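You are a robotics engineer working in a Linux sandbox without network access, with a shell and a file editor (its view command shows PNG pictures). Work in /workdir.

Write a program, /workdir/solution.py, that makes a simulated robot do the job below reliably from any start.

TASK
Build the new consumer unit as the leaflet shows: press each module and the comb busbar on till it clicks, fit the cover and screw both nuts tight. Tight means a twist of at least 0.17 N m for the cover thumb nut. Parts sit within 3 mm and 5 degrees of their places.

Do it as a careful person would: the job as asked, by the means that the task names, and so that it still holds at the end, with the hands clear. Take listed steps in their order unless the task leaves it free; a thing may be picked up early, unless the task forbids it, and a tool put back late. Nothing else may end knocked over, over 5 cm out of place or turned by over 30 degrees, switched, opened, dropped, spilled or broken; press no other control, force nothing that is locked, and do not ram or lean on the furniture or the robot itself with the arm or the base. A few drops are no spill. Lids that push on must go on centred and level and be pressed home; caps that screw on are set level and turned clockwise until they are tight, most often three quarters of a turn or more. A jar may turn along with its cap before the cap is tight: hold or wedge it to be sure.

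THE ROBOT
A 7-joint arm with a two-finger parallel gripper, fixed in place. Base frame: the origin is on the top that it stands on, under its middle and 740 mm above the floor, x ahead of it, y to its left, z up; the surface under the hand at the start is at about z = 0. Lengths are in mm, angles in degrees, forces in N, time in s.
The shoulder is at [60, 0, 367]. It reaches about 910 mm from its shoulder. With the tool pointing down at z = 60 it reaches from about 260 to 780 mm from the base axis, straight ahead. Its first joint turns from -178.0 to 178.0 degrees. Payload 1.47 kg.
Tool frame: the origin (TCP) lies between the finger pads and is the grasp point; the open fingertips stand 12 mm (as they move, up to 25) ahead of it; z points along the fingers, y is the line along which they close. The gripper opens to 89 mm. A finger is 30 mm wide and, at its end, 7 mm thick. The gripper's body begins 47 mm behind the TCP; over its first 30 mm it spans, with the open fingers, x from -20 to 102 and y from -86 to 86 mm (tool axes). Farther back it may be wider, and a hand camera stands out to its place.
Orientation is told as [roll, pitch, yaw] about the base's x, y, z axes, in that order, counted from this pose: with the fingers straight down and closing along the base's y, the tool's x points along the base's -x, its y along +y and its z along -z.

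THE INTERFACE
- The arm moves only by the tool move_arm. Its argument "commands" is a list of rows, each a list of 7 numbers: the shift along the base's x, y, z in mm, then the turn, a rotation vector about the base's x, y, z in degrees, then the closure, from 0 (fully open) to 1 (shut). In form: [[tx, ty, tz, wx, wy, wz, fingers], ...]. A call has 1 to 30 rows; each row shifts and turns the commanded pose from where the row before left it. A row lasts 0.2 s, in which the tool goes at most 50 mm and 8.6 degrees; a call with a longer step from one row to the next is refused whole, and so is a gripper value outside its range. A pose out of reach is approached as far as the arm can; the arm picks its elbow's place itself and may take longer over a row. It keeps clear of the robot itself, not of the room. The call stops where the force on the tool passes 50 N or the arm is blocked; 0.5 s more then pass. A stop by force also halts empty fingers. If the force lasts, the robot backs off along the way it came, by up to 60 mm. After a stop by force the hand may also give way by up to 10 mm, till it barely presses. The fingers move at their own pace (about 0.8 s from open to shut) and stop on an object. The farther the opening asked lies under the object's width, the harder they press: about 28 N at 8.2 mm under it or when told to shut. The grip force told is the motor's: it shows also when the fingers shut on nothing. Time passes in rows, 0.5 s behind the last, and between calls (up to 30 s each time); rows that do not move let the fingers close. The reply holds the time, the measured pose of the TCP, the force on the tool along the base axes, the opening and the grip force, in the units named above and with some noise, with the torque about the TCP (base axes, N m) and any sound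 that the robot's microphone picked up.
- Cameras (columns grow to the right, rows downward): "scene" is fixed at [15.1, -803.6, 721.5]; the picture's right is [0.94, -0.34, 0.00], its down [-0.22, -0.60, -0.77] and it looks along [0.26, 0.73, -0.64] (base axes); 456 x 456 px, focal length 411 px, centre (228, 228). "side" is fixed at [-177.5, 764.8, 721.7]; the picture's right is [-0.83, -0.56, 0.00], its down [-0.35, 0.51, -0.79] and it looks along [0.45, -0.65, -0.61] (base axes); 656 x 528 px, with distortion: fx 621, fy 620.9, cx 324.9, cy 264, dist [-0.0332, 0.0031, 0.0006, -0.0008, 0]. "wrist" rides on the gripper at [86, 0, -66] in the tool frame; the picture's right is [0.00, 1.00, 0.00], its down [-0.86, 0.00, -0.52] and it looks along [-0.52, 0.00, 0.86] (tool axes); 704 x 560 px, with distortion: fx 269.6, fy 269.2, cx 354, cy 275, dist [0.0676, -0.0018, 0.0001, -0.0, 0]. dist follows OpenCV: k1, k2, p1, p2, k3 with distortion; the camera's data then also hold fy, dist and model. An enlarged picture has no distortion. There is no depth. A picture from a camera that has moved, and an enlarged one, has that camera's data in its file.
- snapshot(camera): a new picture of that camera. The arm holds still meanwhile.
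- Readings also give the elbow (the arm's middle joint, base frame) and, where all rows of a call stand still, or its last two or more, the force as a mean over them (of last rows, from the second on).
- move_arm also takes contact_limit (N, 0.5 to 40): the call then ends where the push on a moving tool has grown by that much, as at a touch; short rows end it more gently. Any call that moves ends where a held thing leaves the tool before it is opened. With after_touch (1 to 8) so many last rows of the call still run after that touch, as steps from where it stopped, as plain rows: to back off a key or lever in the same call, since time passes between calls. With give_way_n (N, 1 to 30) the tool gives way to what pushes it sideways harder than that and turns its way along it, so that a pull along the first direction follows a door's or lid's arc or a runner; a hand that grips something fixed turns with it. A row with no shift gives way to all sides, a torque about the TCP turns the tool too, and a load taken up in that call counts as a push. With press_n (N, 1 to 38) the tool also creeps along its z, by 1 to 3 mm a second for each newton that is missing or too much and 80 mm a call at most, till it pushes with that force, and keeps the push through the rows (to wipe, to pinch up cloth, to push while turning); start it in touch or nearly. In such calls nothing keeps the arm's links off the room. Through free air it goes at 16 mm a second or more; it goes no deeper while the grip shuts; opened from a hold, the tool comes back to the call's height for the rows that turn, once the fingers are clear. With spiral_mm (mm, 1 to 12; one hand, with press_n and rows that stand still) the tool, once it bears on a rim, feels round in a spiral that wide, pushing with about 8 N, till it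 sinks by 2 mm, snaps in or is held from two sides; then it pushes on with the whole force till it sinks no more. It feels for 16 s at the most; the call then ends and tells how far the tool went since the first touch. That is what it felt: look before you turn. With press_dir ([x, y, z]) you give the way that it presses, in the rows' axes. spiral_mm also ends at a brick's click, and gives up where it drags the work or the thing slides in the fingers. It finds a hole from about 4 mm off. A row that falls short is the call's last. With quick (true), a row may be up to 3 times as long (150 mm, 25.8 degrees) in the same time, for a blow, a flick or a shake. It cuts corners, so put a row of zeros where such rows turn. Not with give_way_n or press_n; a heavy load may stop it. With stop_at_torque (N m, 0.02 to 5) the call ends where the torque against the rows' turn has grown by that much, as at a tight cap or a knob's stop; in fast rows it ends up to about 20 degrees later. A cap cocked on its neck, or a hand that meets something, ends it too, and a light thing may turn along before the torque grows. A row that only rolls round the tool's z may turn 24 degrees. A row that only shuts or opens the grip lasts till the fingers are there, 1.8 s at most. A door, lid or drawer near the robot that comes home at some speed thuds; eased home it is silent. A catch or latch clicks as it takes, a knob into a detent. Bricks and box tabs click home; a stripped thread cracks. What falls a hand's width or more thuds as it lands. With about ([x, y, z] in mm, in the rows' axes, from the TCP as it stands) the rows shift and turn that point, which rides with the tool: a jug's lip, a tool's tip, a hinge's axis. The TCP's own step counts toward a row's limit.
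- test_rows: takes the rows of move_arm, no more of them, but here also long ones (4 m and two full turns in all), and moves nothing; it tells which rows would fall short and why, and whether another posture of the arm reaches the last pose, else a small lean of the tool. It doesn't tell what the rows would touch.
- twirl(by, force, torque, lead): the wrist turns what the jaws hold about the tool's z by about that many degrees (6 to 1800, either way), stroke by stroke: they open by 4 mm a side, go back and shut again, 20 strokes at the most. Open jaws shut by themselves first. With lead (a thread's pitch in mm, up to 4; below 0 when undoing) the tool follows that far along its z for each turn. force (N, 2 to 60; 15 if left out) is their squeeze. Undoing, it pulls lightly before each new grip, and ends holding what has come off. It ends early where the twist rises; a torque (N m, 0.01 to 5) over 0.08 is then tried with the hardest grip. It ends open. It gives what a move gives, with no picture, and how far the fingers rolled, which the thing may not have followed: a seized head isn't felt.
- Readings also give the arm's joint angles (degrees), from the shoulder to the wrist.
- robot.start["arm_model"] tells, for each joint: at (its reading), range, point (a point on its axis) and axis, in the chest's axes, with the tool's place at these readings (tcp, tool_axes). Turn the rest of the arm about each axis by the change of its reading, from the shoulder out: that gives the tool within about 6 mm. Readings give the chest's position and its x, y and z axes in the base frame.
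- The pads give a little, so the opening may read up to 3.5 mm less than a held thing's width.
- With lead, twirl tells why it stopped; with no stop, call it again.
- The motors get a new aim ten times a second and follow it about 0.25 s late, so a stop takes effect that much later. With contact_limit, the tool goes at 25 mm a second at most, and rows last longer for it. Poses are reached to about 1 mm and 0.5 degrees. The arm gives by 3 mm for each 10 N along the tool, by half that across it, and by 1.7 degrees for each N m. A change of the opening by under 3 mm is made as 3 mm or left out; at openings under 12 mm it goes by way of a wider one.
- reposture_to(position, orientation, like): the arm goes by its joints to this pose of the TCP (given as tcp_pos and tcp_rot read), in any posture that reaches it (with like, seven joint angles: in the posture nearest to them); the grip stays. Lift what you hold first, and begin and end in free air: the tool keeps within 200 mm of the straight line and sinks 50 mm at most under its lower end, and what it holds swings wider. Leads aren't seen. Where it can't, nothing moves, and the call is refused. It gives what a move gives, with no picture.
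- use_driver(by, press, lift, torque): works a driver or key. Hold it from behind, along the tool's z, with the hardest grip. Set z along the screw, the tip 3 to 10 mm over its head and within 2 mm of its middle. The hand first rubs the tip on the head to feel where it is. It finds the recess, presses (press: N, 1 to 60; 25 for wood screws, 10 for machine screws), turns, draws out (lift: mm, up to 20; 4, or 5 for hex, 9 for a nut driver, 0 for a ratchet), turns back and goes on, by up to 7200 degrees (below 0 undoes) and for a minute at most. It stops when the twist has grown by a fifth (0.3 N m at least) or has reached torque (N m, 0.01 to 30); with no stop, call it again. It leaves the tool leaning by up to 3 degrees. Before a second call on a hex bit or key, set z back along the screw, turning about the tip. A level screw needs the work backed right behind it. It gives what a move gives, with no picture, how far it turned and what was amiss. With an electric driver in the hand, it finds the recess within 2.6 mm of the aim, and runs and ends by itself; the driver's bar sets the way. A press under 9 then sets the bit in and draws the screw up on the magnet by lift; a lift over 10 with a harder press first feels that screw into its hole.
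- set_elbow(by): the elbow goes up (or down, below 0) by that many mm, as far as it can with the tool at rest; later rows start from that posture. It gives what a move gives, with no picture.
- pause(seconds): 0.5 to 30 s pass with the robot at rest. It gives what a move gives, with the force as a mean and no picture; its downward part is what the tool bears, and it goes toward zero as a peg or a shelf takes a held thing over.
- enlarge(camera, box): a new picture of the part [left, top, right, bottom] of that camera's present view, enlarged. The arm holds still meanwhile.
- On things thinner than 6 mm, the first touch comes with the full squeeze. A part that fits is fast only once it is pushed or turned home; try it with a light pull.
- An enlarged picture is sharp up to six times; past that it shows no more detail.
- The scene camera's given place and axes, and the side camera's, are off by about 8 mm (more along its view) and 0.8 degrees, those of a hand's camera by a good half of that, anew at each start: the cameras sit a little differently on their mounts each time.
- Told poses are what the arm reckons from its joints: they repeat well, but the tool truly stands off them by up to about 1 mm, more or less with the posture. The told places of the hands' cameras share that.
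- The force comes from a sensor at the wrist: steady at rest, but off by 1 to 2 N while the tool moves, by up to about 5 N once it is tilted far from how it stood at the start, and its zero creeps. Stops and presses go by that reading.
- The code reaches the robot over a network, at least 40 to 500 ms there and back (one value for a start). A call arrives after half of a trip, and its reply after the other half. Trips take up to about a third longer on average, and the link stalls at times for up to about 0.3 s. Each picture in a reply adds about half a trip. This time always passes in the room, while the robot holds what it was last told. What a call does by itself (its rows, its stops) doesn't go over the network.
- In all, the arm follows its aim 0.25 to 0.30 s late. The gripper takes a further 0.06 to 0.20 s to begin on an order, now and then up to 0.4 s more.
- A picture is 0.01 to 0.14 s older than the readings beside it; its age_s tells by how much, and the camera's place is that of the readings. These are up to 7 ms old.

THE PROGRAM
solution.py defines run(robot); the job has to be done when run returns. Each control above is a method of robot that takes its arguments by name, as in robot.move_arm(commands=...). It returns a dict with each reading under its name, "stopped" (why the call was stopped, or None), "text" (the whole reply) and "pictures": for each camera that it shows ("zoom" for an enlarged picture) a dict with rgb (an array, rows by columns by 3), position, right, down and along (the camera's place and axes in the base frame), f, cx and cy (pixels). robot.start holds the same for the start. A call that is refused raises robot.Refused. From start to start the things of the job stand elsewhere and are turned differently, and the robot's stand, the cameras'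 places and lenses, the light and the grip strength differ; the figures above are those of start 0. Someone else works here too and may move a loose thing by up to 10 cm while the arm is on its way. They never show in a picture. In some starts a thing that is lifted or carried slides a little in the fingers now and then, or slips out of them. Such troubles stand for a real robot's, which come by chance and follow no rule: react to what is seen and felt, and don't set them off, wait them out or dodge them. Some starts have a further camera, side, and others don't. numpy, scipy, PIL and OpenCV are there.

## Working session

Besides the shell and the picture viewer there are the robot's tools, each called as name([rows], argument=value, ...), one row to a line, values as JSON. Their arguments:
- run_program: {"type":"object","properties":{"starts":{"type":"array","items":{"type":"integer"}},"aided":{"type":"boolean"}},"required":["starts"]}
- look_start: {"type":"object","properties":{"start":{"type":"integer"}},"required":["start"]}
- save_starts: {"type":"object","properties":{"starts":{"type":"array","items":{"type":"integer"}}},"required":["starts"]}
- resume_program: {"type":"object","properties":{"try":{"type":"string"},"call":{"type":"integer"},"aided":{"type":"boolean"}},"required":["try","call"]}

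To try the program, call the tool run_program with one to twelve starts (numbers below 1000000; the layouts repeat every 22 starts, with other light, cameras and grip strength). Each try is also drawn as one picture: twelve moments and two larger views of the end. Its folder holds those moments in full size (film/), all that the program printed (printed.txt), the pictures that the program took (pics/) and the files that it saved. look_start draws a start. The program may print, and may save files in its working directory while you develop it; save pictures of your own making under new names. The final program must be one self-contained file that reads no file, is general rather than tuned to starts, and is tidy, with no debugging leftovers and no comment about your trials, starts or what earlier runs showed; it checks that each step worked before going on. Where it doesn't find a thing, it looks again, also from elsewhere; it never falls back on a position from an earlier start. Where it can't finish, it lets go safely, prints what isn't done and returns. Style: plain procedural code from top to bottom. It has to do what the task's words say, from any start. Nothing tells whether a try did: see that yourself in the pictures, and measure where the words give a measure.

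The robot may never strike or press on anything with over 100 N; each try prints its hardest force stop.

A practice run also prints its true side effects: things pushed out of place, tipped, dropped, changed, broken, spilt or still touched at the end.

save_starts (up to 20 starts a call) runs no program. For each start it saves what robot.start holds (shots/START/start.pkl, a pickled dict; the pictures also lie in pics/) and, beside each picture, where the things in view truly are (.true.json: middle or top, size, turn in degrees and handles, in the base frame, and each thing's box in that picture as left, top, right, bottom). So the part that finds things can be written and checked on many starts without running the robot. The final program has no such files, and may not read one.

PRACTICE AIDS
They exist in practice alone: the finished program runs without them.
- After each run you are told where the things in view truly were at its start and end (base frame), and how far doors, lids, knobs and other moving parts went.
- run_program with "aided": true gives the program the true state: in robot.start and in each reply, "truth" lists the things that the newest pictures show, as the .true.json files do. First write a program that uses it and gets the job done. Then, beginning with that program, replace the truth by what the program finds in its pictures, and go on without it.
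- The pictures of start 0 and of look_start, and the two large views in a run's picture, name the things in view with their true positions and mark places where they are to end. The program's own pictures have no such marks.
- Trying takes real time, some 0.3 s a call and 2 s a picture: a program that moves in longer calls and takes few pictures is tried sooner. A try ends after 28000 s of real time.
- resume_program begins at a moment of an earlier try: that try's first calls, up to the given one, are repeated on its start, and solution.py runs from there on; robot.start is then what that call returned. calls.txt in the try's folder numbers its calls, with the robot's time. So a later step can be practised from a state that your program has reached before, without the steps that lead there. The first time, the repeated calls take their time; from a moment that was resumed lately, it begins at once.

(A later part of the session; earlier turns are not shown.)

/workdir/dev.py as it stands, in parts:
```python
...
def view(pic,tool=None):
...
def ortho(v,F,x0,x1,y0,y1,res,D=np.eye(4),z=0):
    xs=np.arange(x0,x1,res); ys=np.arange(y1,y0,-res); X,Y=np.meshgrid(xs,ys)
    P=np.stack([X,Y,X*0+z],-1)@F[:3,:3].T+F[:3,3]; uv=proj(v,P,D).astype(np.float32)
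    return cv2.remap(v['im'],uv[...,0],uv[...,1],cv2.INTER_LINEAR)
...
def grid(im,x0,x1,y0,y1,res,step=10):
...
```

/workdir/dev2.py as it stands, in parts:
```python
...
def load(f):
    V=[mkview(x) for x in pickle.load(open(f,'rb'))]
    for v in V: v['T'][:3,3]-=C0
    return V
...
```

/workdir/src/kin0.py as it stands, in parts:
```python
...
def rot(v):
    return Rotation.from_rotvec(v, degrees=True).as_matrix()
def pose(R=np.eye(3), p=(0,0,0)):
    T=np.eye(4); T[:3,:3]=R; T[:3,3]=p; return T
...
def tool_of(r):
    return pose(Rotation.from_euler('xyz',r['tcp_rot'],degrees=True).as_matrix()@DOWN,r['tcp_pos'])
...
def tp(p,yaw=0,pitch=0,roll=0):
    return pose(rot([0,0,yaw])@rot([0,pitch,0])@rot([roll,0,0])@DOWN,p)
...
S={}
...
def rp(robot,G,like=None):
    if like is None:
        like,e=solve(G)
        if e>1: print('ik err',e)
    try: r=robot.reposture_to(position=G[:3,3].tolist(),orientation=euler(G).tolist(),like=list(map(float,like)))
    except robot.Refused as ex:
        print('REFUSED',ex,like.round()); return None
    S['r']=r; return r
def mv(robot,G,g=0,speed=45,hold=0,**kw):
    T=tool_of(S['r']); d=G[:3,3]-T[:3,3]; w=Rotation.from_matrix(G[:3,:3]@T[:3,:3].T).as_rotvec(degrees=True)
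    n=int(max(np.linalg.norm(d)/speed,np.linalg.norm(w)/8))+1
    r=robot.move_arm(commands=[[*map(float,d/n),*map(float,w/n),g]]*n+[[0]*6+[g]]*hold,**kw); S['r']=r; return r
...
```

```bash
cd /workdir && cat src/a_head.py src/b_models.py src/c_vision.py src/kin0.py
```

```text
"""Build the consumer unit: eight modules, the comb busbar, the cover and two thumb nuts.

Every part is modelled by coloured boxes and cylinders. The models are found in the hand
camera's pictures, fitted to their edges, and used to plan grasps and clear paths.
Lengths are in mm and angles in degrees; poses are 4 x 4 matrices in the base frame.
"""
import itertools

import cv2
import numpy as np
from scipy.spatial.transform import Rotation


# ---------------------------------------------------------------- poses

def rot(x=0.0, y=0.0, z=0.0):
    return Rotation.from_rotvec([x, y, z], degrees=True).as_matrix()


def pose(R=np.eye(3), p=(0, 0, 0)):
    T = np.eye(4)
    T[:3, :3], T[:3, 3] = R, p
    return T


def shift(x=0.0, y=0.0, z=0.0):
    return pose(p=(x, y, z))


def turn(x=0.0, y=0.0, z=0.0):
    return pose(rot(x, y, z))


def inv(T):
    return np.linalg.inv(T)


def apply(T, points):
    return np.asarray(points, float) @ T[:3, :3].T + T[:3, 3]


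def unit(v):
    return v / np.maximum(np.linalg.norm(v, axis=-1, keepdims=True), 1e-9)


def rotvec(R):
    return Rotation.from_matrix(R).as_rotvec(degrees=True)


def apart(A, B):
    """Distance and angle between two poses."""
    return np.linalg.norm(A[:3, 3] - B[:3, 3]), np.linalg.norm(rotvec(A[:3, :3] @ B[:3, :3].T))


def heading(T):
    return np.degrees(np.arctan2(T[1, 0], T[0, 0]))


# ---------------------------------------------------------------- models

PAINTS = {'wood': (150, 120, 85), 'white': (200, 200, 205), 'black': (48, 48, 54), 'slate': (75, 80, 92),
          'grey': (125, 132, 146), 'steel': (160, 172, 188), 'brass': (215, 170, 80), 'copper': (190, 95, 55),
          'handle': (75, 105, 140), 'red': (190, 55, 60), 'purple': (125, 75, 175), 'blue': (55, 100, 200),
          'orange': (225, 120, 60), 'yellow': (225, 195, 55), 'green': (60, 145, 80)}
PAINT = {name: i for i, name in enumerate(PAINTS)}
RGB = np.array(list(PAINTS.values()), float)


def box(x, y, z, paint, round_=False):
    """One row of a shape. A range is (from, to), or one number for plus and minus that."""
    x, y, z = (sorted(r) if np.ndim(r) else (-r, r) for r in (x, y, z))
    return np.array([x[0], y[0], z[0], x[1], y[1], z[1], PAINT[paint], round_], float)


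def disc(x, y, radius, z, paint):
    return box((x - radius, x + radius), (y - radius, y + radius), z, paint, True)


def module_shape(ways, colour):
    half = 9 * ways - 0.2
    body = 'white' if colour else 'grey'
    rows = [box(half, 43, (5, 45.9), body), box(half, (-43, -18.2), (0, 5), body), box(half, (18.2, 43), (0, 5), body),
            box(half, 22.5, (45.9, 65.8), body)]
    if colour:
        rows += [box(half - 2.3, (-15.2, -4.8), (65.8, 74.1), colour), box(half - 0.6, (12, 21), (65.8, 66.1), colour),
                 box(half - 1.6, (-22.8, -22.5), (52.2, 63.3), colour)]
        for x in 18 * np.arange(ways) - 9 * (ways - 1):
            rows += [box((x - 4.4, x + 4.4), (-36.5, -33.3), (45.9, 46), 'black'), disc(x, 33, 4, (45.9, 46), 'grey'),
                     box((x - 4.5, x + 4.5), (-43.2, -43), (2, 7), 'black')]
    return np.array(rows)


def unit_shape():
    rows = [box(154, 94, (0, 18), 'wood'), box(130, 73.9, (18, 25.8), 'white'), box(91, 17.5, (25.8, 33.5), 'white')]
    rows += [box((x - 5.5, x + 5.5), 2.5, (33.5, 33.6), 'slate') for x in np.arange(-81, 82, 18)]
    for s, colour in ((-1, 'blue'), (1, 'green')):
        rows += [box(126.4, (67 * s, 70.3 * s), (25.8, 37), 'white'), box((123 * s, 126.4 * s), 70.3, (25.8, 37), 'white'),
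                 box((90.8 * s, 97.7 * s), 15.8, (25.8, 51), 'slate'),
                 disc(113 * s, 0, 7, (25.8, 88.8), 'white'), disc(113 * s, 0, 3, (88.8, 103), 'white'),
                 box((13 * s, 87 * s), (53.8, 62.3), (25.8, 33.5), colour),
                 box((15.2 * s, 84.9 * s), (56, 61), (33.5, 40.3), 'brass'),
                 disc(143 * s, 83, 7.2, (18, 18.4), 'white'), disc(143 * s, -83, 7.2, (18, 18.4), 'white')]
    return np.array(rows)


def cover_shape():
    rows = [box(85.5, (38.1, 53.8), (66.6, 81.2), 'handle')]
    for s in (-1, 1):
        rows += [box(129.4, (23.2 * s, 73.4 * s), (63, 66.6), 'white'), box((91 * s, 129.4 * s), 23.2, (63, 66.6), 'white'),
                 box(129.4, (71 * s, 73.4 * s), (0, 63), 'white'), box((127 * s, 129.4 * s), 71, (0, 63), 'white'),
                 disc(113 * s, 0, 3.9, (66.8, 67), 'black')]
    edges = [-90, -54, -18, 0, 18, 36, 54, 72, 90]
    paints = ['red', 'black', 'purple', 'blue', 'orange', 'yellow', 'green', 'grey']
    rows += [box((a + 1.45, b - 1.45), (-44.4, -31), (67.2, 67.5), p) for a, b, p in zip(edges, edges[1:], paints)]
    return np.array(rows)


def busbar_shape():
    rows = [box(52.8, 5.75, (8.3, 12.7), 'slate'), box(7.8, (-15.6, 3.9), (8.3, 22.3), 'slate')]
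    return np.array(rows + [box((x - 3, x + 3), 0.55, (0, 8.3), 'copper') for x in np.arange(-45, 46, 18)])


def nut_shape():
    return np.array([disc(0, 0, 12.5, (7.6, 20.2), 'black'), disc(0, 0, 8.2, (0, 7.6), 'brass')])


# ---------------------------------------------------------------- pictures and edge fitting

def cast(shape, origin, rays):
    """Where rays first meet a shape: distance (inf for a miss) and row."""
    rays = np.where(np.abs(rays) < 1e-9, 1e-9, rays)[:, None]
    a, b = (shape[:, :3] - origin) / rays, (shape[:, 3:6] - origin) / rays
    near, far = np.minimum(a, b), np.maximum(a, b)
    for i in np.flatnonzero(shape[:, 7]):
        centre, radius = (shape[i, :2] + shape[i, 3:5]) / 2 - origin[:2], (shape[i, 3] - shape[i, 0]) / 2
        flat = rays[:, 0, :2]
        square = (flat ** 2).sum(1)
        middle = flat @ centre / square
        spread = middle ** 2 - (centre @ centre - radius ** 2) / square
        root = np.sqrt(np.abs(spread)) * np.sign(spread)
        near[:, i, :2], far[:, i, :2] = (middle - root)[:, None], (middle + root)[:, None]
    near, far = near.max(2), far.min(2)
    near[(near >= far) | (near < 0)] = np.inf
    return near.min(1), near.argmin(1)


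def trace(things, origin, rays):
    """Distance, paint and index of the first thing on each ray; wood and -1 where there is none."""
    depth, paint, owner = np.full(len(rays), np.inf), np.zeros(len(rays), int), np.full(len(rays), -1)
    for k, thing in enumerate(things):
        shape, T = thing['shape'], thing['pose']
        low, high = shape[:, :3].min(0), shape[:, 3:6].max(0)
        centre = apply(T, (low + high) / 2) - origin
        close = np.flatnonzero(centre @ centre - (rays @ centre) ** 2 < ((high - low) ** 2).sum() / 4)
        if len(close):
            d, row = cast(shape, apply(inv(T), origin), rays[close] @ T[:3, :3])
            hit = d < depth[close]
            depth[close[hit]], paint[close[hit]], owner[close[hit]] = d[hit], shape[row[hit], 6], k
    return depth, paint, owner


def project(K, camera, points):
    local = (points - camera[:3, 3]) @ camera[:3, :3]
    return local[..., :2] / np.maximum(local[..., 2:], 1e-3) * K[[0, 1], [0, 1]] + K[:2, 2]


def outline(shape, eye, step):
    """Points along a shape's edges with their directions and rows; eye sets the cylinders' flanks."""
    points, tangents, rows = [], [], []

    def line(a, b, row):
        length = np.linalg.norm(b - a)
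        if length > 1.5:
            n = int(np.clip(length / step, 2, 30))
            points.append(a + (b - a) * ((np.arange(n) + 0.8) / (n + 0.6))[:, None])
            tangents.append(np.tile((b - a) / length, (n, 1)))
            rows.append(np.full(n, row))

    for row, entry in enumerate(shape):
        ends = entry[:6].reshape(2, 3)
        faces = [(0, 1) if size > 0.5 else (1,) for size in ends[1] - ends[0]]
        if entry[7]:
            centre, radius = ends.mean(0)[:2], (ends[1, 0] - ends[0, 0]) / 2
            angles = np.linspace(0, 2 * np.pi, max(10, int(6 * radius / step)), endpoint=False)
            c, s = np.cos(angles), np.sin(angles)
            for z in ends[faces[2], 2]:
                points.append(np.c_[centre[0] + radius * c, centre[1] + radius * s, 0 * c + z])
                tangents.append(np.c_[-s, c, 0 * c])
                rows.append(np.full(len(c), row))
            away = eye[:2] - centre
            if np.linalg.norm(away) > radius:
                for sign in (-1, 1):
                    angle = np.arctan2(away[1], away[0]) + sign * np.arccos(radius / np.linalg.norm(away))
                    flank = centre + radius * np.array([np.cos(angle), np.sin(angle)])
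                    line(np.r_[flank, ends[0, 2]], np.r_[flank, ends[1, 2]], row)
            continue
        for axis in range(3):
            for corner in itertools.product(*[(0,) if k == axis else faces[k] for k in range(3)]):
                a = ends[corner, [0, 1, 2]]
                b = a.copy()
                b[axis] = ends[1, axis]
                line(a, b, row)
    return np.vstack(points), np.vstack(tangents), np.concatenate(rows)


def visible_edges(view, camera, shape, T, others, step):
    """The model's edge points that show in a view, with the change of colour expected across each."""
    eye = camera[:3, 3]
    local, tangent, rows = outline(shape, apply(inv(T), eye), step)
    points, tangent = apply(T, local), tangent @ T[:3, :3].T
    uv = project(view['K'], camera, points)
    height, width = view['image'].shape[:2]
    across = np.cross(unit(points - eye), tangent)
    keep = ((uv > 4).all(1) & (uv < (width - 5, height - 5)).all(1) & (np.linalg.norm(across, axis=1) > 0.25))
    local, points, tangent, rows, across = local[keep], points[keep], tangent[keep], rows[keep], unit(across[keep])
    distance = np.linalg.norm(points - eye, axis=1)
    aside = np.maximum(0.3, 0.8 * distance / view['K'][0, 0])[:, None] * across
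    things = [{'shape': shape, 'pose': T}] + others
    (d0, p0, o0), (d1, p1, o1) = (trace(things, eye, unit(points + s * aside - eye)) for s in (-1, 1))
    slack = 1 + 6 * np.linalg.norm(aside, axis=1)
    keep = (p0 != p1) & (np.abs(np.minimum(d0, d1) - distance) < slack) & (np.where(d0 < d1, o0, o1) == 0)
    change = RGB[p1] - RGB[p0]
    change = unit(change - 0.75 * change.mean(1, keepdims=True))
    return local[keep], tangent[keep] @ T[:3, :3], change[keep], rows[keep]


def match_edges(view, camera, T, edges, reach):
    """Search across each edge point for the expected change of colour, up to reach mm either way.

    Gives each point's pixel normal, the offset found along it in pixels, and that find's strength.
    """
    K, (local, tangent, change) = view['K'], edges[:3]
    points = apply(T, local)
    uv = project(K, camera, points)
    along = unit(project(K, camera, points + 0.1 * tangent @ T[:3, :3].T) - uv)
    normal = np.c_[-along[:, 1], along[:, 0]]
    pixel = np.linalg.norm(points - camera[:3, 3], axis=1) / K[0, 0]
    stride = np.maximum(0.5, reach / pixel / 10)
    offsets = stride[:, None] * np.arange(-12, 13)
    profile = 0
    for slide in (-1.5, 0, 1.5):
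        at = ((uv + slide * along)[:, None] + offsets[..., None] * normal[:, None]).astype(np.float32)
        colours = cv2.remap(view['image'], at[..., 0], at[..., 1], cv2.INTER_LINEAR, borderMode=cv2.BORDER_REPLICATE)
        profile = profile + (colours * change[:, None]).sum(2) / 3
    slope = profile[:, 3:-1] - profile[:, 1:-3] + 0.5 * (profile[:, 4:] - profile[:, :-4])
    best = 1 + np.argmax((slope * np.exp(-0.5 * (np.arange(-10, 11) / 8) ** 2))[:, 1:-1], 1)
    every = np.arange(len(best))
    for _ in range(2):
        best = np.clip(best + np.argmax([slope[every, best + k] for k in (-1, 0, 1)], 0) - 1, 1, 19)
    a, b, c = (slope[every, best + k] for k in (-1, 0, 1))
    fraction = np.clip(0.5 * (a - c) / np.minimum(a - 2 * b + c, -1e-6), -1, 1)
    return normal, (best - 10 + fraction) * stride, np.where((b >= a) & (b >= c), b, 0), pixel

import numpy as np, pickle, cv2
from scipy.spatial.transform import Rotation
def rot(v):
    return Rotation.from_rotvec(v, degrees=True).as_matrix()
def pose(R=np.eye(3), p=(0,0,0)):
    T=np.eye(4); T[:3,:3]=R; T[:3,3]=p; return T
DOWN=np.diag([-1.,1,-1])
JP=np.array([[60,0,367],[60,0,367],[60,0,660],[112.5,0,660],[35,0,1002.5],[35,0,1002.5],[-41,0,1099.5]],float)
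JA=np.array([[0,0,1],[0,1,0]]*3+[[0,0,1]],float)
TOOL0=pose(np.diag([-1.,-1,1]),(-41,0,1249.3))
LO=np.array([-175,-116,-175,-3,-175,-95,-175.]);HI=np.array([175,118,175,181,175,178,175.])
def fk(q):
    q=np.atleast_2d(q); n=len(q); R=np.tile(np.eye(3),(n,1,1)); t=np.zeros((n,3)); P=[];A=[]
    for i in range(7):
        P.append(R@JP[i]+t); A.append(R@JA[i])
        R=R@rot(q[:,i,None]*JA[i]); t=P[-1]-R@JP[i]
    T=np.tile(np.eye(4),(n,1,1)); T[:,:3,:3]=R@TOOL0[:3,:3]; T[:,:3,3]=R@TOOL0[:3,3]+t
    return T,np.stack(P,1),np.stack(A,1)
def ik(G,q,it=40):
    q=np.atleast_2d(q).astype(float).copy()
    for _ in range(it):
        T,P,A=fk(q)
        e=np.c_[G[...,:3,3]-T[:,:3,3],200*Rotation.from_matrix(G[...,:3,:3]@T[:,:3,:3].transpose(0,2,1)).as_rotvec()]
        J=np.concatenate([np.cross(A,T[:,None,:3,3]-P),200*A],2).transpose(0,2,1)*np.array([1,1,.05,1,1,1,1])
        d=(J.transpose(0,2,1)@np.linalg.solve(J@J.transpose(0,2,1)+100*np.eye(6),e[...,None]))[...,0]*np.array([1,1,.05,1,1,1,1])
        d=np.degrees(d); d*=np.minimum(1,25/np.abs(d).max(1,keepdims=True).clip(1e-9))
        q+=d; q[:,6]=(q[:,6]+180)%360-180; q=q.clip(LO,HI)
    return q,np.linalg.norm(e,axis=1)
def seed(G):
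    p=G[:3,3]-247*G[:3,2]; az=np.degrees(np.arctan2(p[1],p[0]-60))
    q=np.tile([az,5,0,115,0,60,0.],(4,1)); q[:,6]=[-135,-45,45,135]; return q
def solve(G):
    q,e=ik(G,seed(G)); i=np.argmin(e); return q[i],e[i]
def tool_of(r):
    return pose(Rotation.from_euler('xyz',r['tcp_rot'],degrees=True).as_matrix()@DOWN,r['tcp_pos'])
def euler(T):
    return Rotation.from_matrix(T[:3,:3]@DOWN).as_euler('xyz',degrees=True)
def tp(p,yaw=0,pitch=0,roll=0):
    return pose(rot([0,0,yaw])@rot([0,pitch,0])@rot([roll,0,0])@DOWN,p)
CAM=pose(np.array([[0,1,0],[-.857,0,-.515],[-.515,0,.857]]).T,(86,0,-66))
def look_at(pt,dist,yaw,elev=90):
    R=tp((0,0,0),yaw,31-(90-elev))[:3,:3]
    return pose(R,np.array(pt)-dist*(R@CAM[:3,2])-R@CAM[:3,3])
S={}
def brief(r): return ' | '.join(l for l in r['text'].split('\n') if not l.startswith(('chest','elbow','joints allow')))
def rp(robot,G,like=None):
    if like is None:
        like,e=solve(G)
        if e>1: print('ik err',e)
    try: r=robot.reposture_to(position=G[:3,3].tolist(),orientation=euler(G).tolist(),like=list(map(float,like)))
    except robot.Refused as ex:
        print('REFUSED',ex,like.round()); return None
    S['r']=r; return r
def mv(robot,G,g=0,speed=45,hold=0,**kw):
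    T=tool_of(S['r']); d=G[:3,3]-T[:3,3]; w=Rotation.from_matrix(G[:3,:3]@T[:3,:3].T).as_rotvec(degrees=True)
    n=int(max(np.linalg.norm(d)/speed,np.linalg.norm(w)/8))+1
    r=robot.move_arm(commands=[[*map(float,d/n),*map(float,w/n),g]]*n+[[0]*6+[g]]*hold,**kw); S['r']=r; return r
def err(G):
    T=tool_of(S['r']); return (T[:3,3]-G[:3,3]).round(2),Rotation.from_matrix(T[:3,:3]@G[:3,:3].T).as_rotvec(degrees=True).round(2)
```

```bash
cd /workdir && cat dev.py dev2.py tr.py mont.py src/e3.py
```

```text
import numpy as np, cv2, pickle
from scipy.spatial.transform import Rotation
from scipy.optimize import least_squares
np.set_printoptions(precision=2,suppress=True,linewidth=170)
def rot(v): return Rotation.from_rotvec(v, degrees=True).as_matrix()
def pose(R=np.eye(3), p=(0,0,0)):
    T=np.eye(4); T[:3,:3]=R; T[:3,3]=p; return T
def view(pic,tool=None):
    R=np.array([pic['right'],pic['down'],pic['along']]).T; u,_,v=np.linalg.svd(R)
    K=np.array([[pic['f'],0,pic['cx']],[0,pic.get('fy',pic['f']),pic['cy']],[0,0,1]])
    im=pic['rgb']
    if 'dist' in pic:
        K0=K.copy(); K0[:2,2]-=.5
        im=cv2.undistort(im,K0,np.array(pic['dist'],float))
    K[:2,2]-=.5
    return dict(im=im,K=K,T=pose(u@v,pic['position']),tool=tool)
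def delta(d): return pose(rot(d[3:6]),d[:3])
def proj(v,X,D=np.eye(4)):
    T=v['T']@D; c=(X-T[:3,3])@T[:3,:3]; h=c@v['K'].T; return h[...,:2]/h[...,2:]
def ray(v,uv,D=np.eye(4)):
    T=v['T']@D; uv=np.asarray(uv,float); d=np.concatenate([uv,np.ones(uv.shape[:-1]+(1,))],-1)@np.linalg.inv(v['K']).T@T[:3,:3].T
    return T[:3,3],d/np.linalg.norm(d,axis=-1,keepdims=True)
def ortho(v,F,x0,x1,y0,y1,res,D=np.eye(4),z=0):
    xs=np.arange(x0,x1,res); ys=np.arange(y1,y0,-res); X,Y=np.meshgrid(xs,ys)
    P=np.stack([X,Y,X*0+z],-1)@F[:3,:3].T+F[:3,3]; uv=proj(v,P,D).astype(np.float32)
    return cv2.remap(v['im'],uv[...,0],uv[...,1],cv2.INTER_LINEAR)
def sift_calib(V,verbose=True):
    sf=cv2.SIFT_create(1500,contrastThreshold=.02); F=[sf.detectAndCompute(cv2.cvtColor(v['im'],cv2.COLOR_RGB2GRAY),None) for v in V]
    M=[]
    def dist(i,j,a,b,D):
        o1,d1=ray(V[i],a,D); o2,d2=ray(V[j],b,D); n=np.cross(d1,d2); n/=np.linalg.norm(n,axis=1,keepdims=True); return n@(o2-o1)
    for i in range(len(V)):
        for j in range(i):
            if np.linalg.norm(V[i]['T'][:3,3]-V[j]['T'][:3,3])<30 or F[i][1] is None or F[j][1] is None: continue
            m=[a for a,b in cv2.BFMatcher().knnMatch(F[i][1],F[j][1],k=2) if a.distance<.7*b.distance]
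            if len(m)<5: continue
            a=np.array([F[i][0][x.queryIdx].pt for x in m]); b=np.array([F[j][0][x.trainIdx].pt for x in m])
            k=np.abs(dist(i,j,a,b,np.eye(4)))<15
            if k.sum()>3: M.append((i,j,a[k],b[k]))
    f=lambda d: np.concatenate([dist(*m,delta(d)) for m in M])
    r=least_squares(f,np.zeros(6),loss='cauchy',f_scale=1.); r=least_squares(f,r.x,loss='cauchy',f_scale=.3)
    if verbose: print('calib',r.x,len(r.fun),np.percentile(np.abs(r.fun),[25,50,75]))
    return r.x
def grid(im,x0,x1,y0,y1,res,step=10):
    im=np.ascontiguousarray(im[...,::-1]).copy(); ov=im.copy()
    for x in np.arange(np.ceil(x0/step)*step,x1,step):
        c=int(round((x-x0)/res)); cv2.line(ov,(c,0),(c,im.shape[0]),(0,255,255),1)
        if x%(2*step)==0: cv2.putText(im,f'{x:.0f}',(c-10,12),0,.4,(0,0,255),1);cv2.putText(ov,f'{x:.0f}',(c-10,12),0,.4,(0,0,255),1)
    for y in np.arange(np.ceil(y0/step)*step,y1,step):
        c=int(round((y1-y)/res)); cv2.line(ov,(0,c),(im.shape[1],c),(0,255,255),1)
        if y%(2*step)==0: cv2.putText(im,f'{y:.0f}',(0,c+4),0,.4,(0,0,255),1);cv2.putText(ov,f'{y:.0f}',(0,c+4),0,.4,(0,0,255),1)
    return cv2.addWeighted(im,.7,ov,.3,0)
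def mosaic(Vs,F,x0,x1,y0,y1,res,D,z):
    out=None
    for v in Vs:
        o=ortho(v,F,x0,x1,y0,y1,res,D,z); m=cv2.erode((o.max(2)>0).astype(np.uint8),np.ones((3,3)))>0
        if out is None: out=o
        else: out[m]=o[m]
    return out
import pickle
exec(open('/workdir/src/a_head.py').read()+open('/workdir/src/b_models.py').read()+open('/workdir/src/c_vision.py').read())
import dev
from mont import mont
np.set_printoptions(precision=2,suppress=True,linewidth=170)
def mkview(x):
    v=dev.view(x[2],x[1]); v['image']=cv2.GaussianBlur(v['im'].astype(np.float32),(0,0),.8); return v
def draw(v,camera,shape,T,others=[],reach=2,step=2):
    im=v['im'][...,::-1].copy(); s=2; im=cv2.resize(im,None,fx=s,fy=s,interpolation=cv2.INTER_CUBIC)
    loc,t,rows=outline(shape,apply(inv(T),camera[:3,3]),1)
    e=visible_edges(v,camera,shape,T,others,step)
    if len(e[0]):
        n,o,st,px=match_edges(v,camera,T,e,reach); uv=project(v['K'],camera,apply(T,e[0]))
        for a,b,w in zip(uv,uv+n*o[:,None],st):
            a=tuple(int(x) for x in (a+.5)*s);b=tuple(int(x) for x in (b+.5)*s)
            cv2.line(im,a,b,(0,255,0) if w>10 else (0,0,255),1); cv2.circle(im,a,2,(255,0,255),-1)
    return im
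def bundle(V,shape,T,D,others=[],dimsig=1.5,Dsig=None,viewsig=(.5,.05),Tsig=(3,3,.3,.1,.1,3),reaches=(5,4,3,2,1.5,1,1,1),step=2,group=None):
    """free: shape bounds, T, D, per-view pose"""
    shape0=shape.copy(); shape=shape.copy(); nb=len(shape)*6
    group=list(range(len(V))) if group is None else group; ng=max(group)+1
    N=nb+12+6*ng; x=np.zeros(N)
    sig=np.r_[np.full(nb,dimsig),Tsig,Dsig if Dsig is not None else np.full(6,1e-4),np.tile(np.repeat(viewsig,3),ng)]
    def state(x,i):
        c=V[i]['T']@D@dev.delta(x[nb+6:nb+12]); g=x[nb+12+6*group[i]:][:6]; c=pose(dev.rot(g[3:])@c[:3,:3],c[:3,3]+g[:3])
        return c,pose(dev.rot(x[nb+3:nb+6])@T[:3,:3],T[:3,3]+x[nb:nb+3])
    for it,reach in enumerate(reaches):
        s=sig.copy()
        if it<2: s[:nb]=1e-4
        H=np.diag(1/s**2); g=-x/s**2; res=[]
        shape[:,:6]=shape0[:,:6]+x[:nb].reshape(-1,6)
        thin=(shape0[:,3:6]-shape0[:,:3])<.5
        shape[:,:3]=np.where(thin,shape[:,3:6]-.1,shape[:,:3])
        for i,v in enumerate(V):
            c,Ti=state(x,i); sh=shape.copy()
            e=visible_edges(v,c,sh,Ti,others,step)
            if len(e[0])==0: continue
            n,o,st,px=match_edges(v,c,Ti,e,reach); loc=e[0]; rows=e[3]
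            f=lambda c,T,loc: (project(v['K'],c,apply(T,loc))*n).sum(1)*px
            f0=f(c,Ti,loc); J=np.zeros((len(loc),N))
            fr=((loc-sh[rows,:3])/(sh[rows,3:6]-sh[rows,:3]))
            for a in range(3):
                d=(f(c,Ti,loc+.01*np.eye(3)[a])-f0)/.01
                J[np.arange(len(loc)),rows*6+a]=d*(1-fr[:,a])*~thin[rows,a]; J[np.arange(len(loc)),rows*6+3+a]=d*np.where(thin[rows,a],1,fr[:,a])
            for k in list(range(nb,nb+12))+list(range(nb+12+6*group[i],nb+18+6*group[i])):
                y=x.copy(); y[k]+=.01; J[:,k]=(f(*state(y,i),loc)-f0)/.01
            r=o*px; w=np.clip(st/25,0,1)*(st>6)/(1+(r/(reach*.3))**2)/(.5**2)
            H+=J.T@(J*w[:,None]); g+=J.T@(w*r); res.append(r[st>10])
        x+=np.linalg.solve(H,g)
    sd=np.sqrt(np.diag(np.linalg.inv(H)))
    print('res',np.percentile(np.abs(np.concatenate(res)),[50,75,90]))
    return dict(shape=shape,sd=sd[:nb].reshape(-1,6),T=state(x,0)[1],D=D@dev.delta(x[nb+6:nb+12]),cams=[state(x,i)[0] for i in range(len(V))],g=x[nb+12:].reshape(-1,6))
def show(b,shape0,lim=.6):
    names=list(PAINTS)
    for r,r0,sd in zip(b['shape'],shape0,b['sd']):
        print(names[int(r[6])].ljust(7),' '.join((f'{r[k]:7.2f}' if sd[k]<lim else f'({r0[k]:5.0f})') for k in (0,3,1,4,2,5)))
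    print('T',b['T'][:3,3],Rotation.from_matrix(b['T'][:3,:3]).as_euler('xyz',degrees=True))

C0=np.array([-.55,-.8,.79])
def load(f):
    V=[mkview(x) for x in pickle.load(open(f,'rb'))]
    for v in V: v['T'][:3,3]-=C0
    return V
def centre(R,c,sh):
    m=(sh[:,:3].min(0)+sh[:,3:6].max(0))/2; return pose(R,np.array(c)-R@m)
import json,glob,pickle
def truth(s):
    d={}
    for s2 in (s%22,s%22+22):
      for f in sorted(glob.glob(f'/workdir/shots/{s2}/pics/*.true.json')):
        for t in json.load(open(f))['things']:
            d[(t['name'],tuple(round(x/6) for x in t['centre']))]=t
    return list(d.values())
if __name__=='__main__':
  for s in range(22):
    T=truth(s)
    o=[]
    for nm,sh in (('red iso','iso'),('earth','rcd'),('grey','blk'),('comb','bus'),('consumer unit cover','cov'),('cover thumb','nut'),('grooved','grv'),('consumer unit leaflet','lf'),('slotted','st')):
        for t in T:
            if t['name'].startswith(nm): o.append(f"{sh}({t['centre'][0]:.0f},{t['centre'][1]:.0f},{t['centre'][2]:.0f} y{t['yaw']:.0f}"+(f" t{t['tilt']}" if t['tilt'] else '')+')')
    print(s,' '.join(o))
import cv2,numpy as np,sys,glob
def mont(fs,out,cols=3,w=640,rot=False):
    ims=[]
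    for f in fs:
        i=cv2.imread(f) if isinstance(f,str) else f
        if rot: i=i[::-1,::-1]
        h=int(w*0.8); s=min(w/i.shape[1],h/i.shape[0]); i=cv2.resize(i,None,fx=s,fy=s,interpolation=cv2.INTER_AREA if s<1 else cv2.INTER_CUBIC)
        c=np.zeros((h,w,3),np.uint8); c[:i.shape[0],:i.shape[1]]=i[:h,:w]
        if isinstance(f,str): cv2.putText(c,f.split('/')[-1][:-4],(4,18),0,0.6,(0,255,255),2)
        ims.append(c)
    while len(ims)%cols: ims.append(np.zeros_like(ims[0]))
    cv2.imwrite(out,np.vstack([np.hstack(ims[r:r+cols]) for r in range(0,len(ims),cols)]))
if __name__=='__main__':
    mont(sys.argv[4:],sys.argv[1],int(sys.argv[2]),int(sys.argv[3]))
def run(robot):
    S['r']=robot.start; out=[]; truth=list(robot.start.get('truth',[]))
    T=tool_of(S['r']); T[2,3]=400; mv(robot,T)
    for az in range(-115,100,35):
        a=np.radians(az); G=look_at((60+440*np.cos(a),440*np.sin(a),0),500,az-90)
        if rp(robot,G) is None: continue
        r=robot.snapshot(camera='wrist'); truth+=r.get('truth',[])
        out.append(('s',tool_of(S['r']),r['pictures']['wrist'],S['r']['finger_gap']))
    pickle.dump((out,truth),open('o.pkl','wb'))
```

```bash
cd /workdir && python3 tr.py; cat shots/0/pics/000_wrist.true.json | head -c 3000; ls v
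```

```text
0 iso(402,190,18 y-21 t90) rcd(250,-319,46 y-92) blk(436,5,33 y175) bus(501,-359,8 y-179 t28) cov(438,400,41 y-131) nut(278,-487,11 y-137) nut(154,-150,11 y132) grv(370,-250,8 y-90) lf(582,-90,133 y-91) st(251,-296,11 y-92)
1 iso(203,321,18 y22 t90) rcd(159,-507,18 y-100 t90) blk(250,95,41 y-90) bus(448,-362,8 y79 t28) cov(428,164,41 y-80) nut(395,-588,11 y16) nut(412,-518,11 y-122) grv(370,-400,8 y-90) lf(602,-231,133 y-91) st(250,126,11 y-90)
2 iso(230,291,46 y-101) rcd(131,-510,18 y55 t90) blk(335,373,9 y2 t90) bus(415,-334,8 y-115 t28) cov(499,343,41 y69) nut(397,-438,11 y-170) nut(150,-267,11 y-14) lf(580,-87,133 y-90) st(225,269,11 y-101)
3 iso(233,584,18 y-84 t90) rcd(269,-208,46 y-88) blk(217,344,41 y-85) bus(409,-110,8 y-91 t28) cov(517,390,41 y16) nut(441,-263,11 y7) nut(423,-320,11 y42) grv(369,-150,8 y-89) lf(547,-12,133 y-88) st(214,375,11 y-85)
4 iso(197,276,46 y-76) rcd(478,-431,18 y63 t90) blk(210,223,41 y-76) bus(447,-282,8 y-67 t28) cov(369,310,41 y-90) nut(399,-485,11 y-73) nut(193,-485,11 y0) grv(370,-300,8 y-90) lf(622,-54,133 y-88) st(203,254,11 y-76)
5 iso(542,100,18 y-51 t90) rcd(2,-570,18 y31 t90) blk(358,-280,9 y134 t90) bus(225,-432,8 y48 t28) cov(505,-140,41 y137) nut(-142,-472,11 y135) nut(-116,-298,11 y-173) lf(363,-496,133 y-130) st(269,77,11 y-111)
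6 iso(228,96,46 y-90) rcd(213,-653,18 y11 t90) blk(251,251,9 y83 t90) bus(291,-743,8 y2 t28) cov(488,214,41 y126) nut(447,-657,11 y-158) nut(443,-542,11 y-71) grv(370,-450,8 y-90) lf(599,-351,133 y-86) st(127,-396,11 y-86)
7 iso(184,301,18 y62 t90) rcd(33,-395,18 y-116 t90) blk(250,104,41 y-90) bus(261,-372,8 y126 t28) cov(496,180,41 y-77) nut(159,-558,11 y117) nut(282,-611,11 y86) grv(370,-400,8 y-90) lf(570,-315,133 y-87) st(129,-390,11 y-80) st(250,135,11 y-90)
8 iso(385,87,46 y-162) rcd(-31,-598,18 y-111 t90) blk(334,71,41 y-162) bus(92,-471,19 y-128) cov(592,-108,41 y-135) nut(290,-333,11 y-54) nut(-100,-281,11 y156) grv(92,-471,8 y-128) lf(326,-503,133 y-141) st(0,-386,11 y-133)
9 iso(160,453,18 y133 t90) rcd(219,-315,46 y-66) blk(230,250,41 y-89) bus(541,-363,8 y-13 t28) cov(429,325,41 y-120) nut(462,-177,11 y135) nut(418,-396,11 y-166) grv(370,-250,8 y-90) lf(629,-76,133 y-86) st(210,-295,11 y-66) st(230,281,11 y-89)
10 iso(339,182,46 y-110) rcd(-113,-227,18 y28 t90) blk(320,131,41 y-110) bus(245,-386,8 y-133 t28) cov(596,38,41 y103) nut(-8,-175,11 y-40) nut(-66,-418,11 y-127) grv(155,-368,8 y-135) lf(485,-367,133 y-140) st(55,-308,11 y-137)
11 iso(146,565,46 y-58) rcd(167,-104,18 y-96 t90) blk(188,734,9 y-18 t90) bus(395,-78,8 y34 t28) cov(473,704,41 y104) nut(430,264,11 y14) nut(404,-157,11 y-136) st(158,546,11 y-58)
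12 iso(168,406,46 y-123) rcd(458,-225,18 y-7 t90) blk(203,609,9 y28 t90) bus(406,-82,19 y-93) cov(444,532,41 y99) nut(377,-179,11 y-83) nut(158,-209,11 y-109) grv(406,-82,8 y-93) lf(576,137,133 y-85) st(156,387,11 y-123) st(278,-130,11 y-91)
13 iso(250,725,38 y94) rcd(359,-111,18 y30 t90) rcd(359,-112,18 y30 t90) blk(151,520,41 y-112) bus(257,-203,8 y95 t28) cov(492,617,41 y12) nut(572,-13,11 y-112) nut(470,34,11 y123) grv(370,50,8 y-90) lf(616,239,133 y-93) st(234,17,11 y-82) st(162,550,11 y-112)
14 iso(213,428,18 y-93 t90) rcd(406,-514,18 y167 t90) blk(375,40,33 y-14) bus(350,-300,19 y-92) cov(432,294,41 y115) nut(41,-364,11 y-16) nut(385,-414,11 y46) grv(350,-300,8 y-92) lf(529,-190,133 y-91) st(155,217,11 y-80)
15 iso(114,296,18 y9 t90) rcd(373,-649,18 y166 t90) blk(225,93,41 y-79) bus(416,-316,8 y-85 t28) cov(459,165,41 y-6) nut(370,-571,11 y-97) nut(406,-505,11 y-129) grv(370,-400,8 y-90) lf(535,-254,133 y-90) st(176,-442,11 y-127) st(219,124,11 y-79)
16 iso(246,415,18 y-63 t90) rcd(355,-487,18 y5 t90) blk(457,200,9 y146 t90) bus(419,-324,8 y-97 t28) cov(476,350,41 y178) nut(443,-239,11 y-89) nut(556,-426,11 y122) st(250,235,11 y-90)
17 iso(44,338,18 y177 t90) iso(45,338,18 y177 t90) rcd(450,-555,18 y156 t90) blk(228,147,41 y-85) bus(389,-341,8 y-103 t28) cov(490,247,41 y-33) nut(249,-516,11 y-150) nut(315,-633,11 y63) grv(320,-350,8 y-90) lf(565,-190,133 y-91) st(226,178,11 y-85)
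18 iso(558,325,46 y-157) rcd(192,-281,18 y33 t90) blk(703,439,9 y-136 t90) bus(324,-373,8 y-22 t28) cov(806,121,41 y-33) nut(455,-153,11 y-51) nut(181,-26,11 y-29) st(538,316,11 y-157)
19 iso(239,103,46 y-88) rcd(254,-666,18 y-75 t90) blk(360,160,9 y-60 t90) bus(438,-325,8 y88 t28) cov(548,182,41 y76) nut(420,-596,11 y-11) nut(376,-676,11 y-150)
20 iso(225,238,46 y-94) rcd(430,-458,18 y85 t90) blk(221,184,41 y-94) bus(428,-186,8 y-73 t28) cov(489,157,41 y146) nut(348,-568,11 y-79) nut(419,-603,11 y-15) lf(597,-252,133 y-88) st(223,215,11 y-94)
21 iso(315,330,18 y147 t90) rcd(392,-671,18 y10 t90) blk(241,93,41 y-92) bus(307,-450,8 y106 t28) cov(545,95,41 y-8) nut(440,-376,11 y-128) nut(448,-519,11 y-13) grv(370,-400,8 y-90) st(167,-448,11 y-72)
{"time_s": 0.0, "things": [{"name": "consumer unit cover", "centre": [438.0, 400.0, 41.0], "size": [260.0, 148.0, 83.0], "yaw": -131.0, "tilt": 0, "foot_top_z": [0.0, 83.0], "box": [618, 54, 734, 271]}, {"name": "red isolator switch", "centre": [402.0, 190.0, 18.0], "size": [36.0, 86.0, 75.0], "yaw": -21.0, "tilt": 90, "foot_top_z": [0.0, 36.0], "box": [519, 81, 632, 180]}, {"name": "earth leakage breaker", "centre": [250.0, -319.0, 46.0], "size": [36.0, 86.0, 75.0], "yaw": -92.0, "tilt": 0, "foot_top_z": [8.0, 83.0], "box": [30, -29, 113, 0]}, {"name": "purple toggle breaker", "centre": [254.0, -220.0, 46.0], "size": [18.0, 86.0, 75.0], "yaw": -92.0, "tilt": 0, "foot_top_z": [8.0, 83.0], "box": [170, -17, 213, 13]}, {"name": "blue toggle breaker", "centre": [206.0, 234.0, 46.0], "size": [18.0, 86.0, 75.0], "yaw": -71.0, "tilt": 0, "foot_top_z": [8.0, 83.0]}, {"name": "orange toggle breaker", "centre": [249.0, -373.0, 46.0], "size": [18.0, 86.0, 75.0], "yaw": -92.0, "tilt": 0, "foot_top_z": [8.0, 83.0], "box": [-32, -35, 37, -10]},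 {"name": "yellow toggle breaker", "centre": [157.0, 379.0, 46.0], "size": [18.0, 86.0, 75.0], "yaw": -71.0, "tilt": 0, "foot_top_z": [8.0, 83.0]}, {"name": "green toggle breaker", "centre": [252.0, -265.0, 46.0], "size": [18.0, 86.0, 75.0], "yaw": -92.0, "tilt": 0, "foot_top_z": [8.0, 83.0], "box": [113, -21, 164, 7]}, {"name": "grey blanking module", "centre": [436.0, 5.0, 33.0], "size": [18.0, 86.0, 66.0], "yaw": 175.0, "tilt": 0, "foot_top_z": [0.0, 66.0], "box": [379, 156, 456, 188]}, {"name": "comb busbar", "centre": [501.0, -359.0, 8.0], "size": [106.0, 22.0, 23.0], "yaw": -179.0, "tilt": 28, "foot_top_z": [-7.0, 23.0], "box": [124, 170, 167, 247]}, {"name": "cover thumb nut", "centre": [278.0, -487.0, 11.0], "size": [25.0, 25.0, 21.0], "yaw": -137.0, "tilt": 0, "foot_top_z": [0.0, 21.0]}, {"name": "cover thumb nut", "centre": [154.0, -150.0, 11.0], "size": [25.0, 25.0, 21.0], "yaw": 132.0, "tilt": 0, "foot_top_z": [0.0, 21.0]}, {"name": "consumer unit leaflet", "centre": [582.0, -90.0, 133.0], "size": [420.0, 193.0, 265.0], "yaw": -91.0, "tilt": 0, "foot_top_z": [0.0, 265.0], "box": [79, 196, 571, 469]}, {"name": "grooved block", "centre": [370.0, -250.0, 8.0], "size": [120.0, 50.0, 16.0], "yaw": -90.0, "tilt": 0, "foot_top_z": [0.0, 16.0], "box": [134, 70, 262, 130]}, {"name": "slotted stand", "centre": [251.0, -296.0, 11.0], "size": [198.0, 100.0, 22.0], "yaw": -92.0, "tilt": 0, "foot_top_z": [0.0, 22.0], "box": [-10, -33, 235, 26]}]}a.png
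b.png
scene0.png
scene1.png
```

View /workdir/start0/pics/000_side.png

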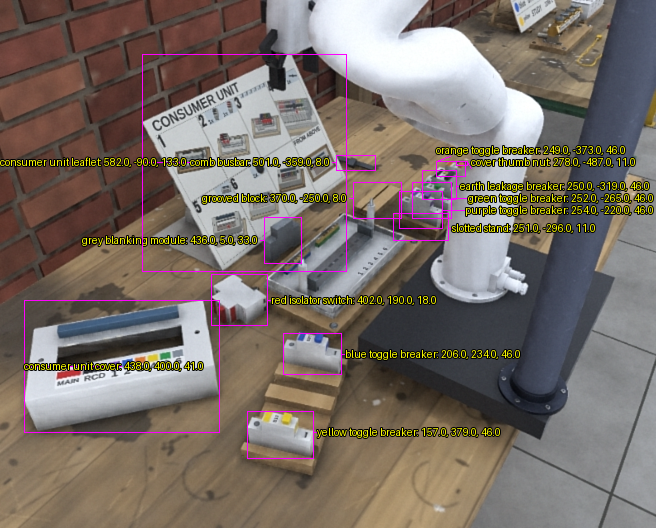

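View /workdir/start0/pics/000_wrist.png

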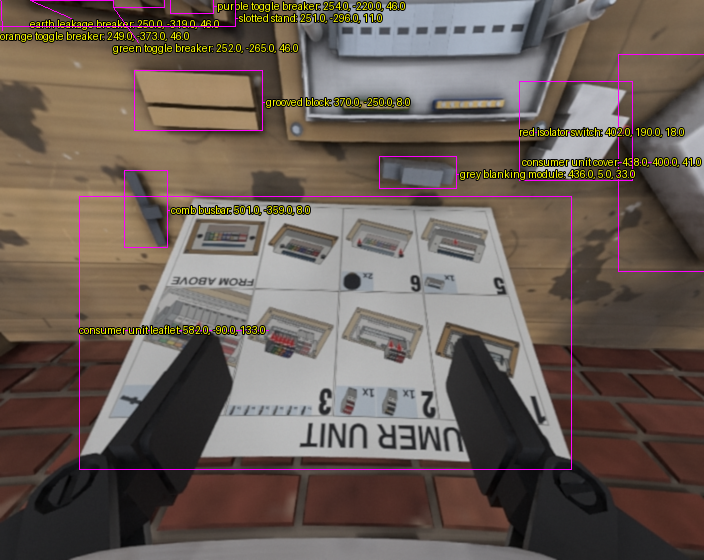

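```bash
cd /workdir && cat > src/e4.py <<'EOF'
def run(robot):
    S['r']=robot.start; out=[]
    c=robot.start['pictures']['side']; e=np.array(c['position']); R0=np.array([c['right'],c['down'],c['along']]).T
    u,_,v=np.linalg.svd(R0); R0=u@v
    T=tool_of(S['r']); T[2,3]=420; mv(robot,T)
    rp(robot,tp((400,200,420),-60)); rp(robot,tp((100,420,420),0))
    for ang,g in ((0,0),(90,0),(-90,0),(180,0),(180,.45),(180,.75)):
        R=np.array([R0[:,0],-R0[:,2],R0[:,1]]).T@rot([0,0,ang])
        G=pose(R,e+470*R0[:,2]+110*R0[:,1])
        if rp(robot,G) is None: continue
        mv(robot,G,g,hold=5)
        r=robot.enlarge(camera='side',box=[100,40,550,490])
        out.append((ang,tool_of(S['r']),r['pictures']['zoom'],S['r']['finger_gap']))
    pickle.dump(out,open('o.pkl','wb'))
EOF
cat src/kin0.py src/e4.py > solution.py
```

```text
(no output)
```

run_program(starts=[0])

```text
start 0: the program ran to its end; ended at 43 s after 21 calls; force stops 0; side effects: none; picture: runs/009_start0/film.png
truly, at the start (base frame, mm): consumer unit cover middle [438.0, 400.0, 41.0], turned -131.0 degrees; red isolator switch middle [402.0, 190.0, 18.0], turned -21.0 degrees; earth leakage breaker middle [250.0, -319.0, 46.0], turned -92.0 degrees; purple toggle breaker middle [254.0, -220.0, 46.0], turned -92.0 degrees; blue toggle breaker middle [206.0, 234.0, 46.0], turned -71.0 degrees; orange toggle breaker middle [249.0, -373.0, 46.0], turned -92.0 degrees; yellow toggle breaker middle [157.0, 379.0, 46.0], turned -71.0 degrees; green toggle breaker middle [252.0, -265.0, 46.0], turned -92.0 degrees; grey blanking module middle [436.0, 5.0, 33.0], turned 175.0 degrees; comb busbar middle [501.0, -359.0, 8.0], turned -179.0 degrees; cover thumb nut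 middle [278.0, -487.0, 11.0], turned -137.0 degrees; cover thumb nut middle [154.0, -150.0, 11.0], turned 132.0 degrees; consumer unit leaflet middle [582.0, -90.0, 133.0], turned -91.0 degrees; grooved block middle [370.0, -250.0, 8.0], turned -90.0 degrees; slotted stand middle [251.0, -296.0, 11.0], turned -92.0 degrees
truly, at the end (base frame, mm): consumer unit cover middle [438.0, 400.0, 41.0], turned -131.0 degrees; red isolator switch middle [402.0, 190.0, 18.0], turned -21.0 degrees; earth leakage breaker middle [250.0, -319.0, 46.0], turned -92.0 degrees; purple toggle breaker middle [254.0, -220.0, 46.0], turned -92.0 degrees; blue toggle breaker middle [206.0, 234.0, 46.0], turned -71.0 degrees; orange toggle breaker middle [249.0, -373.0, 46.0], turned -92.0 degrees; yellow toggle breaker middle [157.0, 379.0, 46.0], turned -71.0 degrees; green toggle breaker middle [252.0, -265.0, 46.0], turned -92.0 degrees; grey blanking module middle [436.0, 5.0, 33.0], turned 175.0 degrees; comb busbar middle [501.0, -359.0, 8.0], turned -179.0 degrees; cover thumb nut middle [278.0, -487.0, 11.0], turned -137.0 degrees; cover thumb nut middle [154.0, -150.0, 11.0], turned 132.0 degrees; slotted stand middle [181.0, 306.0, 11.0], turned -71.0 degrees
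```

```bash
cd /workdir && cat > /tmp/g.py <<'EOF'
import sys; sys.path.insert(0,'/workdir')
from dev import *
from mont import mont
O=pickle.load(open('runs/009_start0/o.pkl','rb')); ims=[]
for ang,T,pic,gap in O:
    v=view(pic); print(ang,gap)
    a=np.radians(ang)
    if ang in (0,180): F=T@pose(np.array([[1,0,0],[0,0,1],[0,-1,0]]).T*1.)
    else: F=T@pose(np.array([[0,1,0],[0,0,1],[1,0,0]]).T*1.)
    ims.append(grid(ortho(v,F,-130,130,-230,40,.4),-130,130,-230,40,.4,20))
cv2.imwrite('v/a.png',np.hstack(ims[:3])); cv2.imwrite('v/b.png',np.hstack(ims[3:]))
EOF
python3 /tmp/g.py
```

```text
0 88.7
90 88.7
-90 88.7
180 88.7
180 48.8
180 22.0
```

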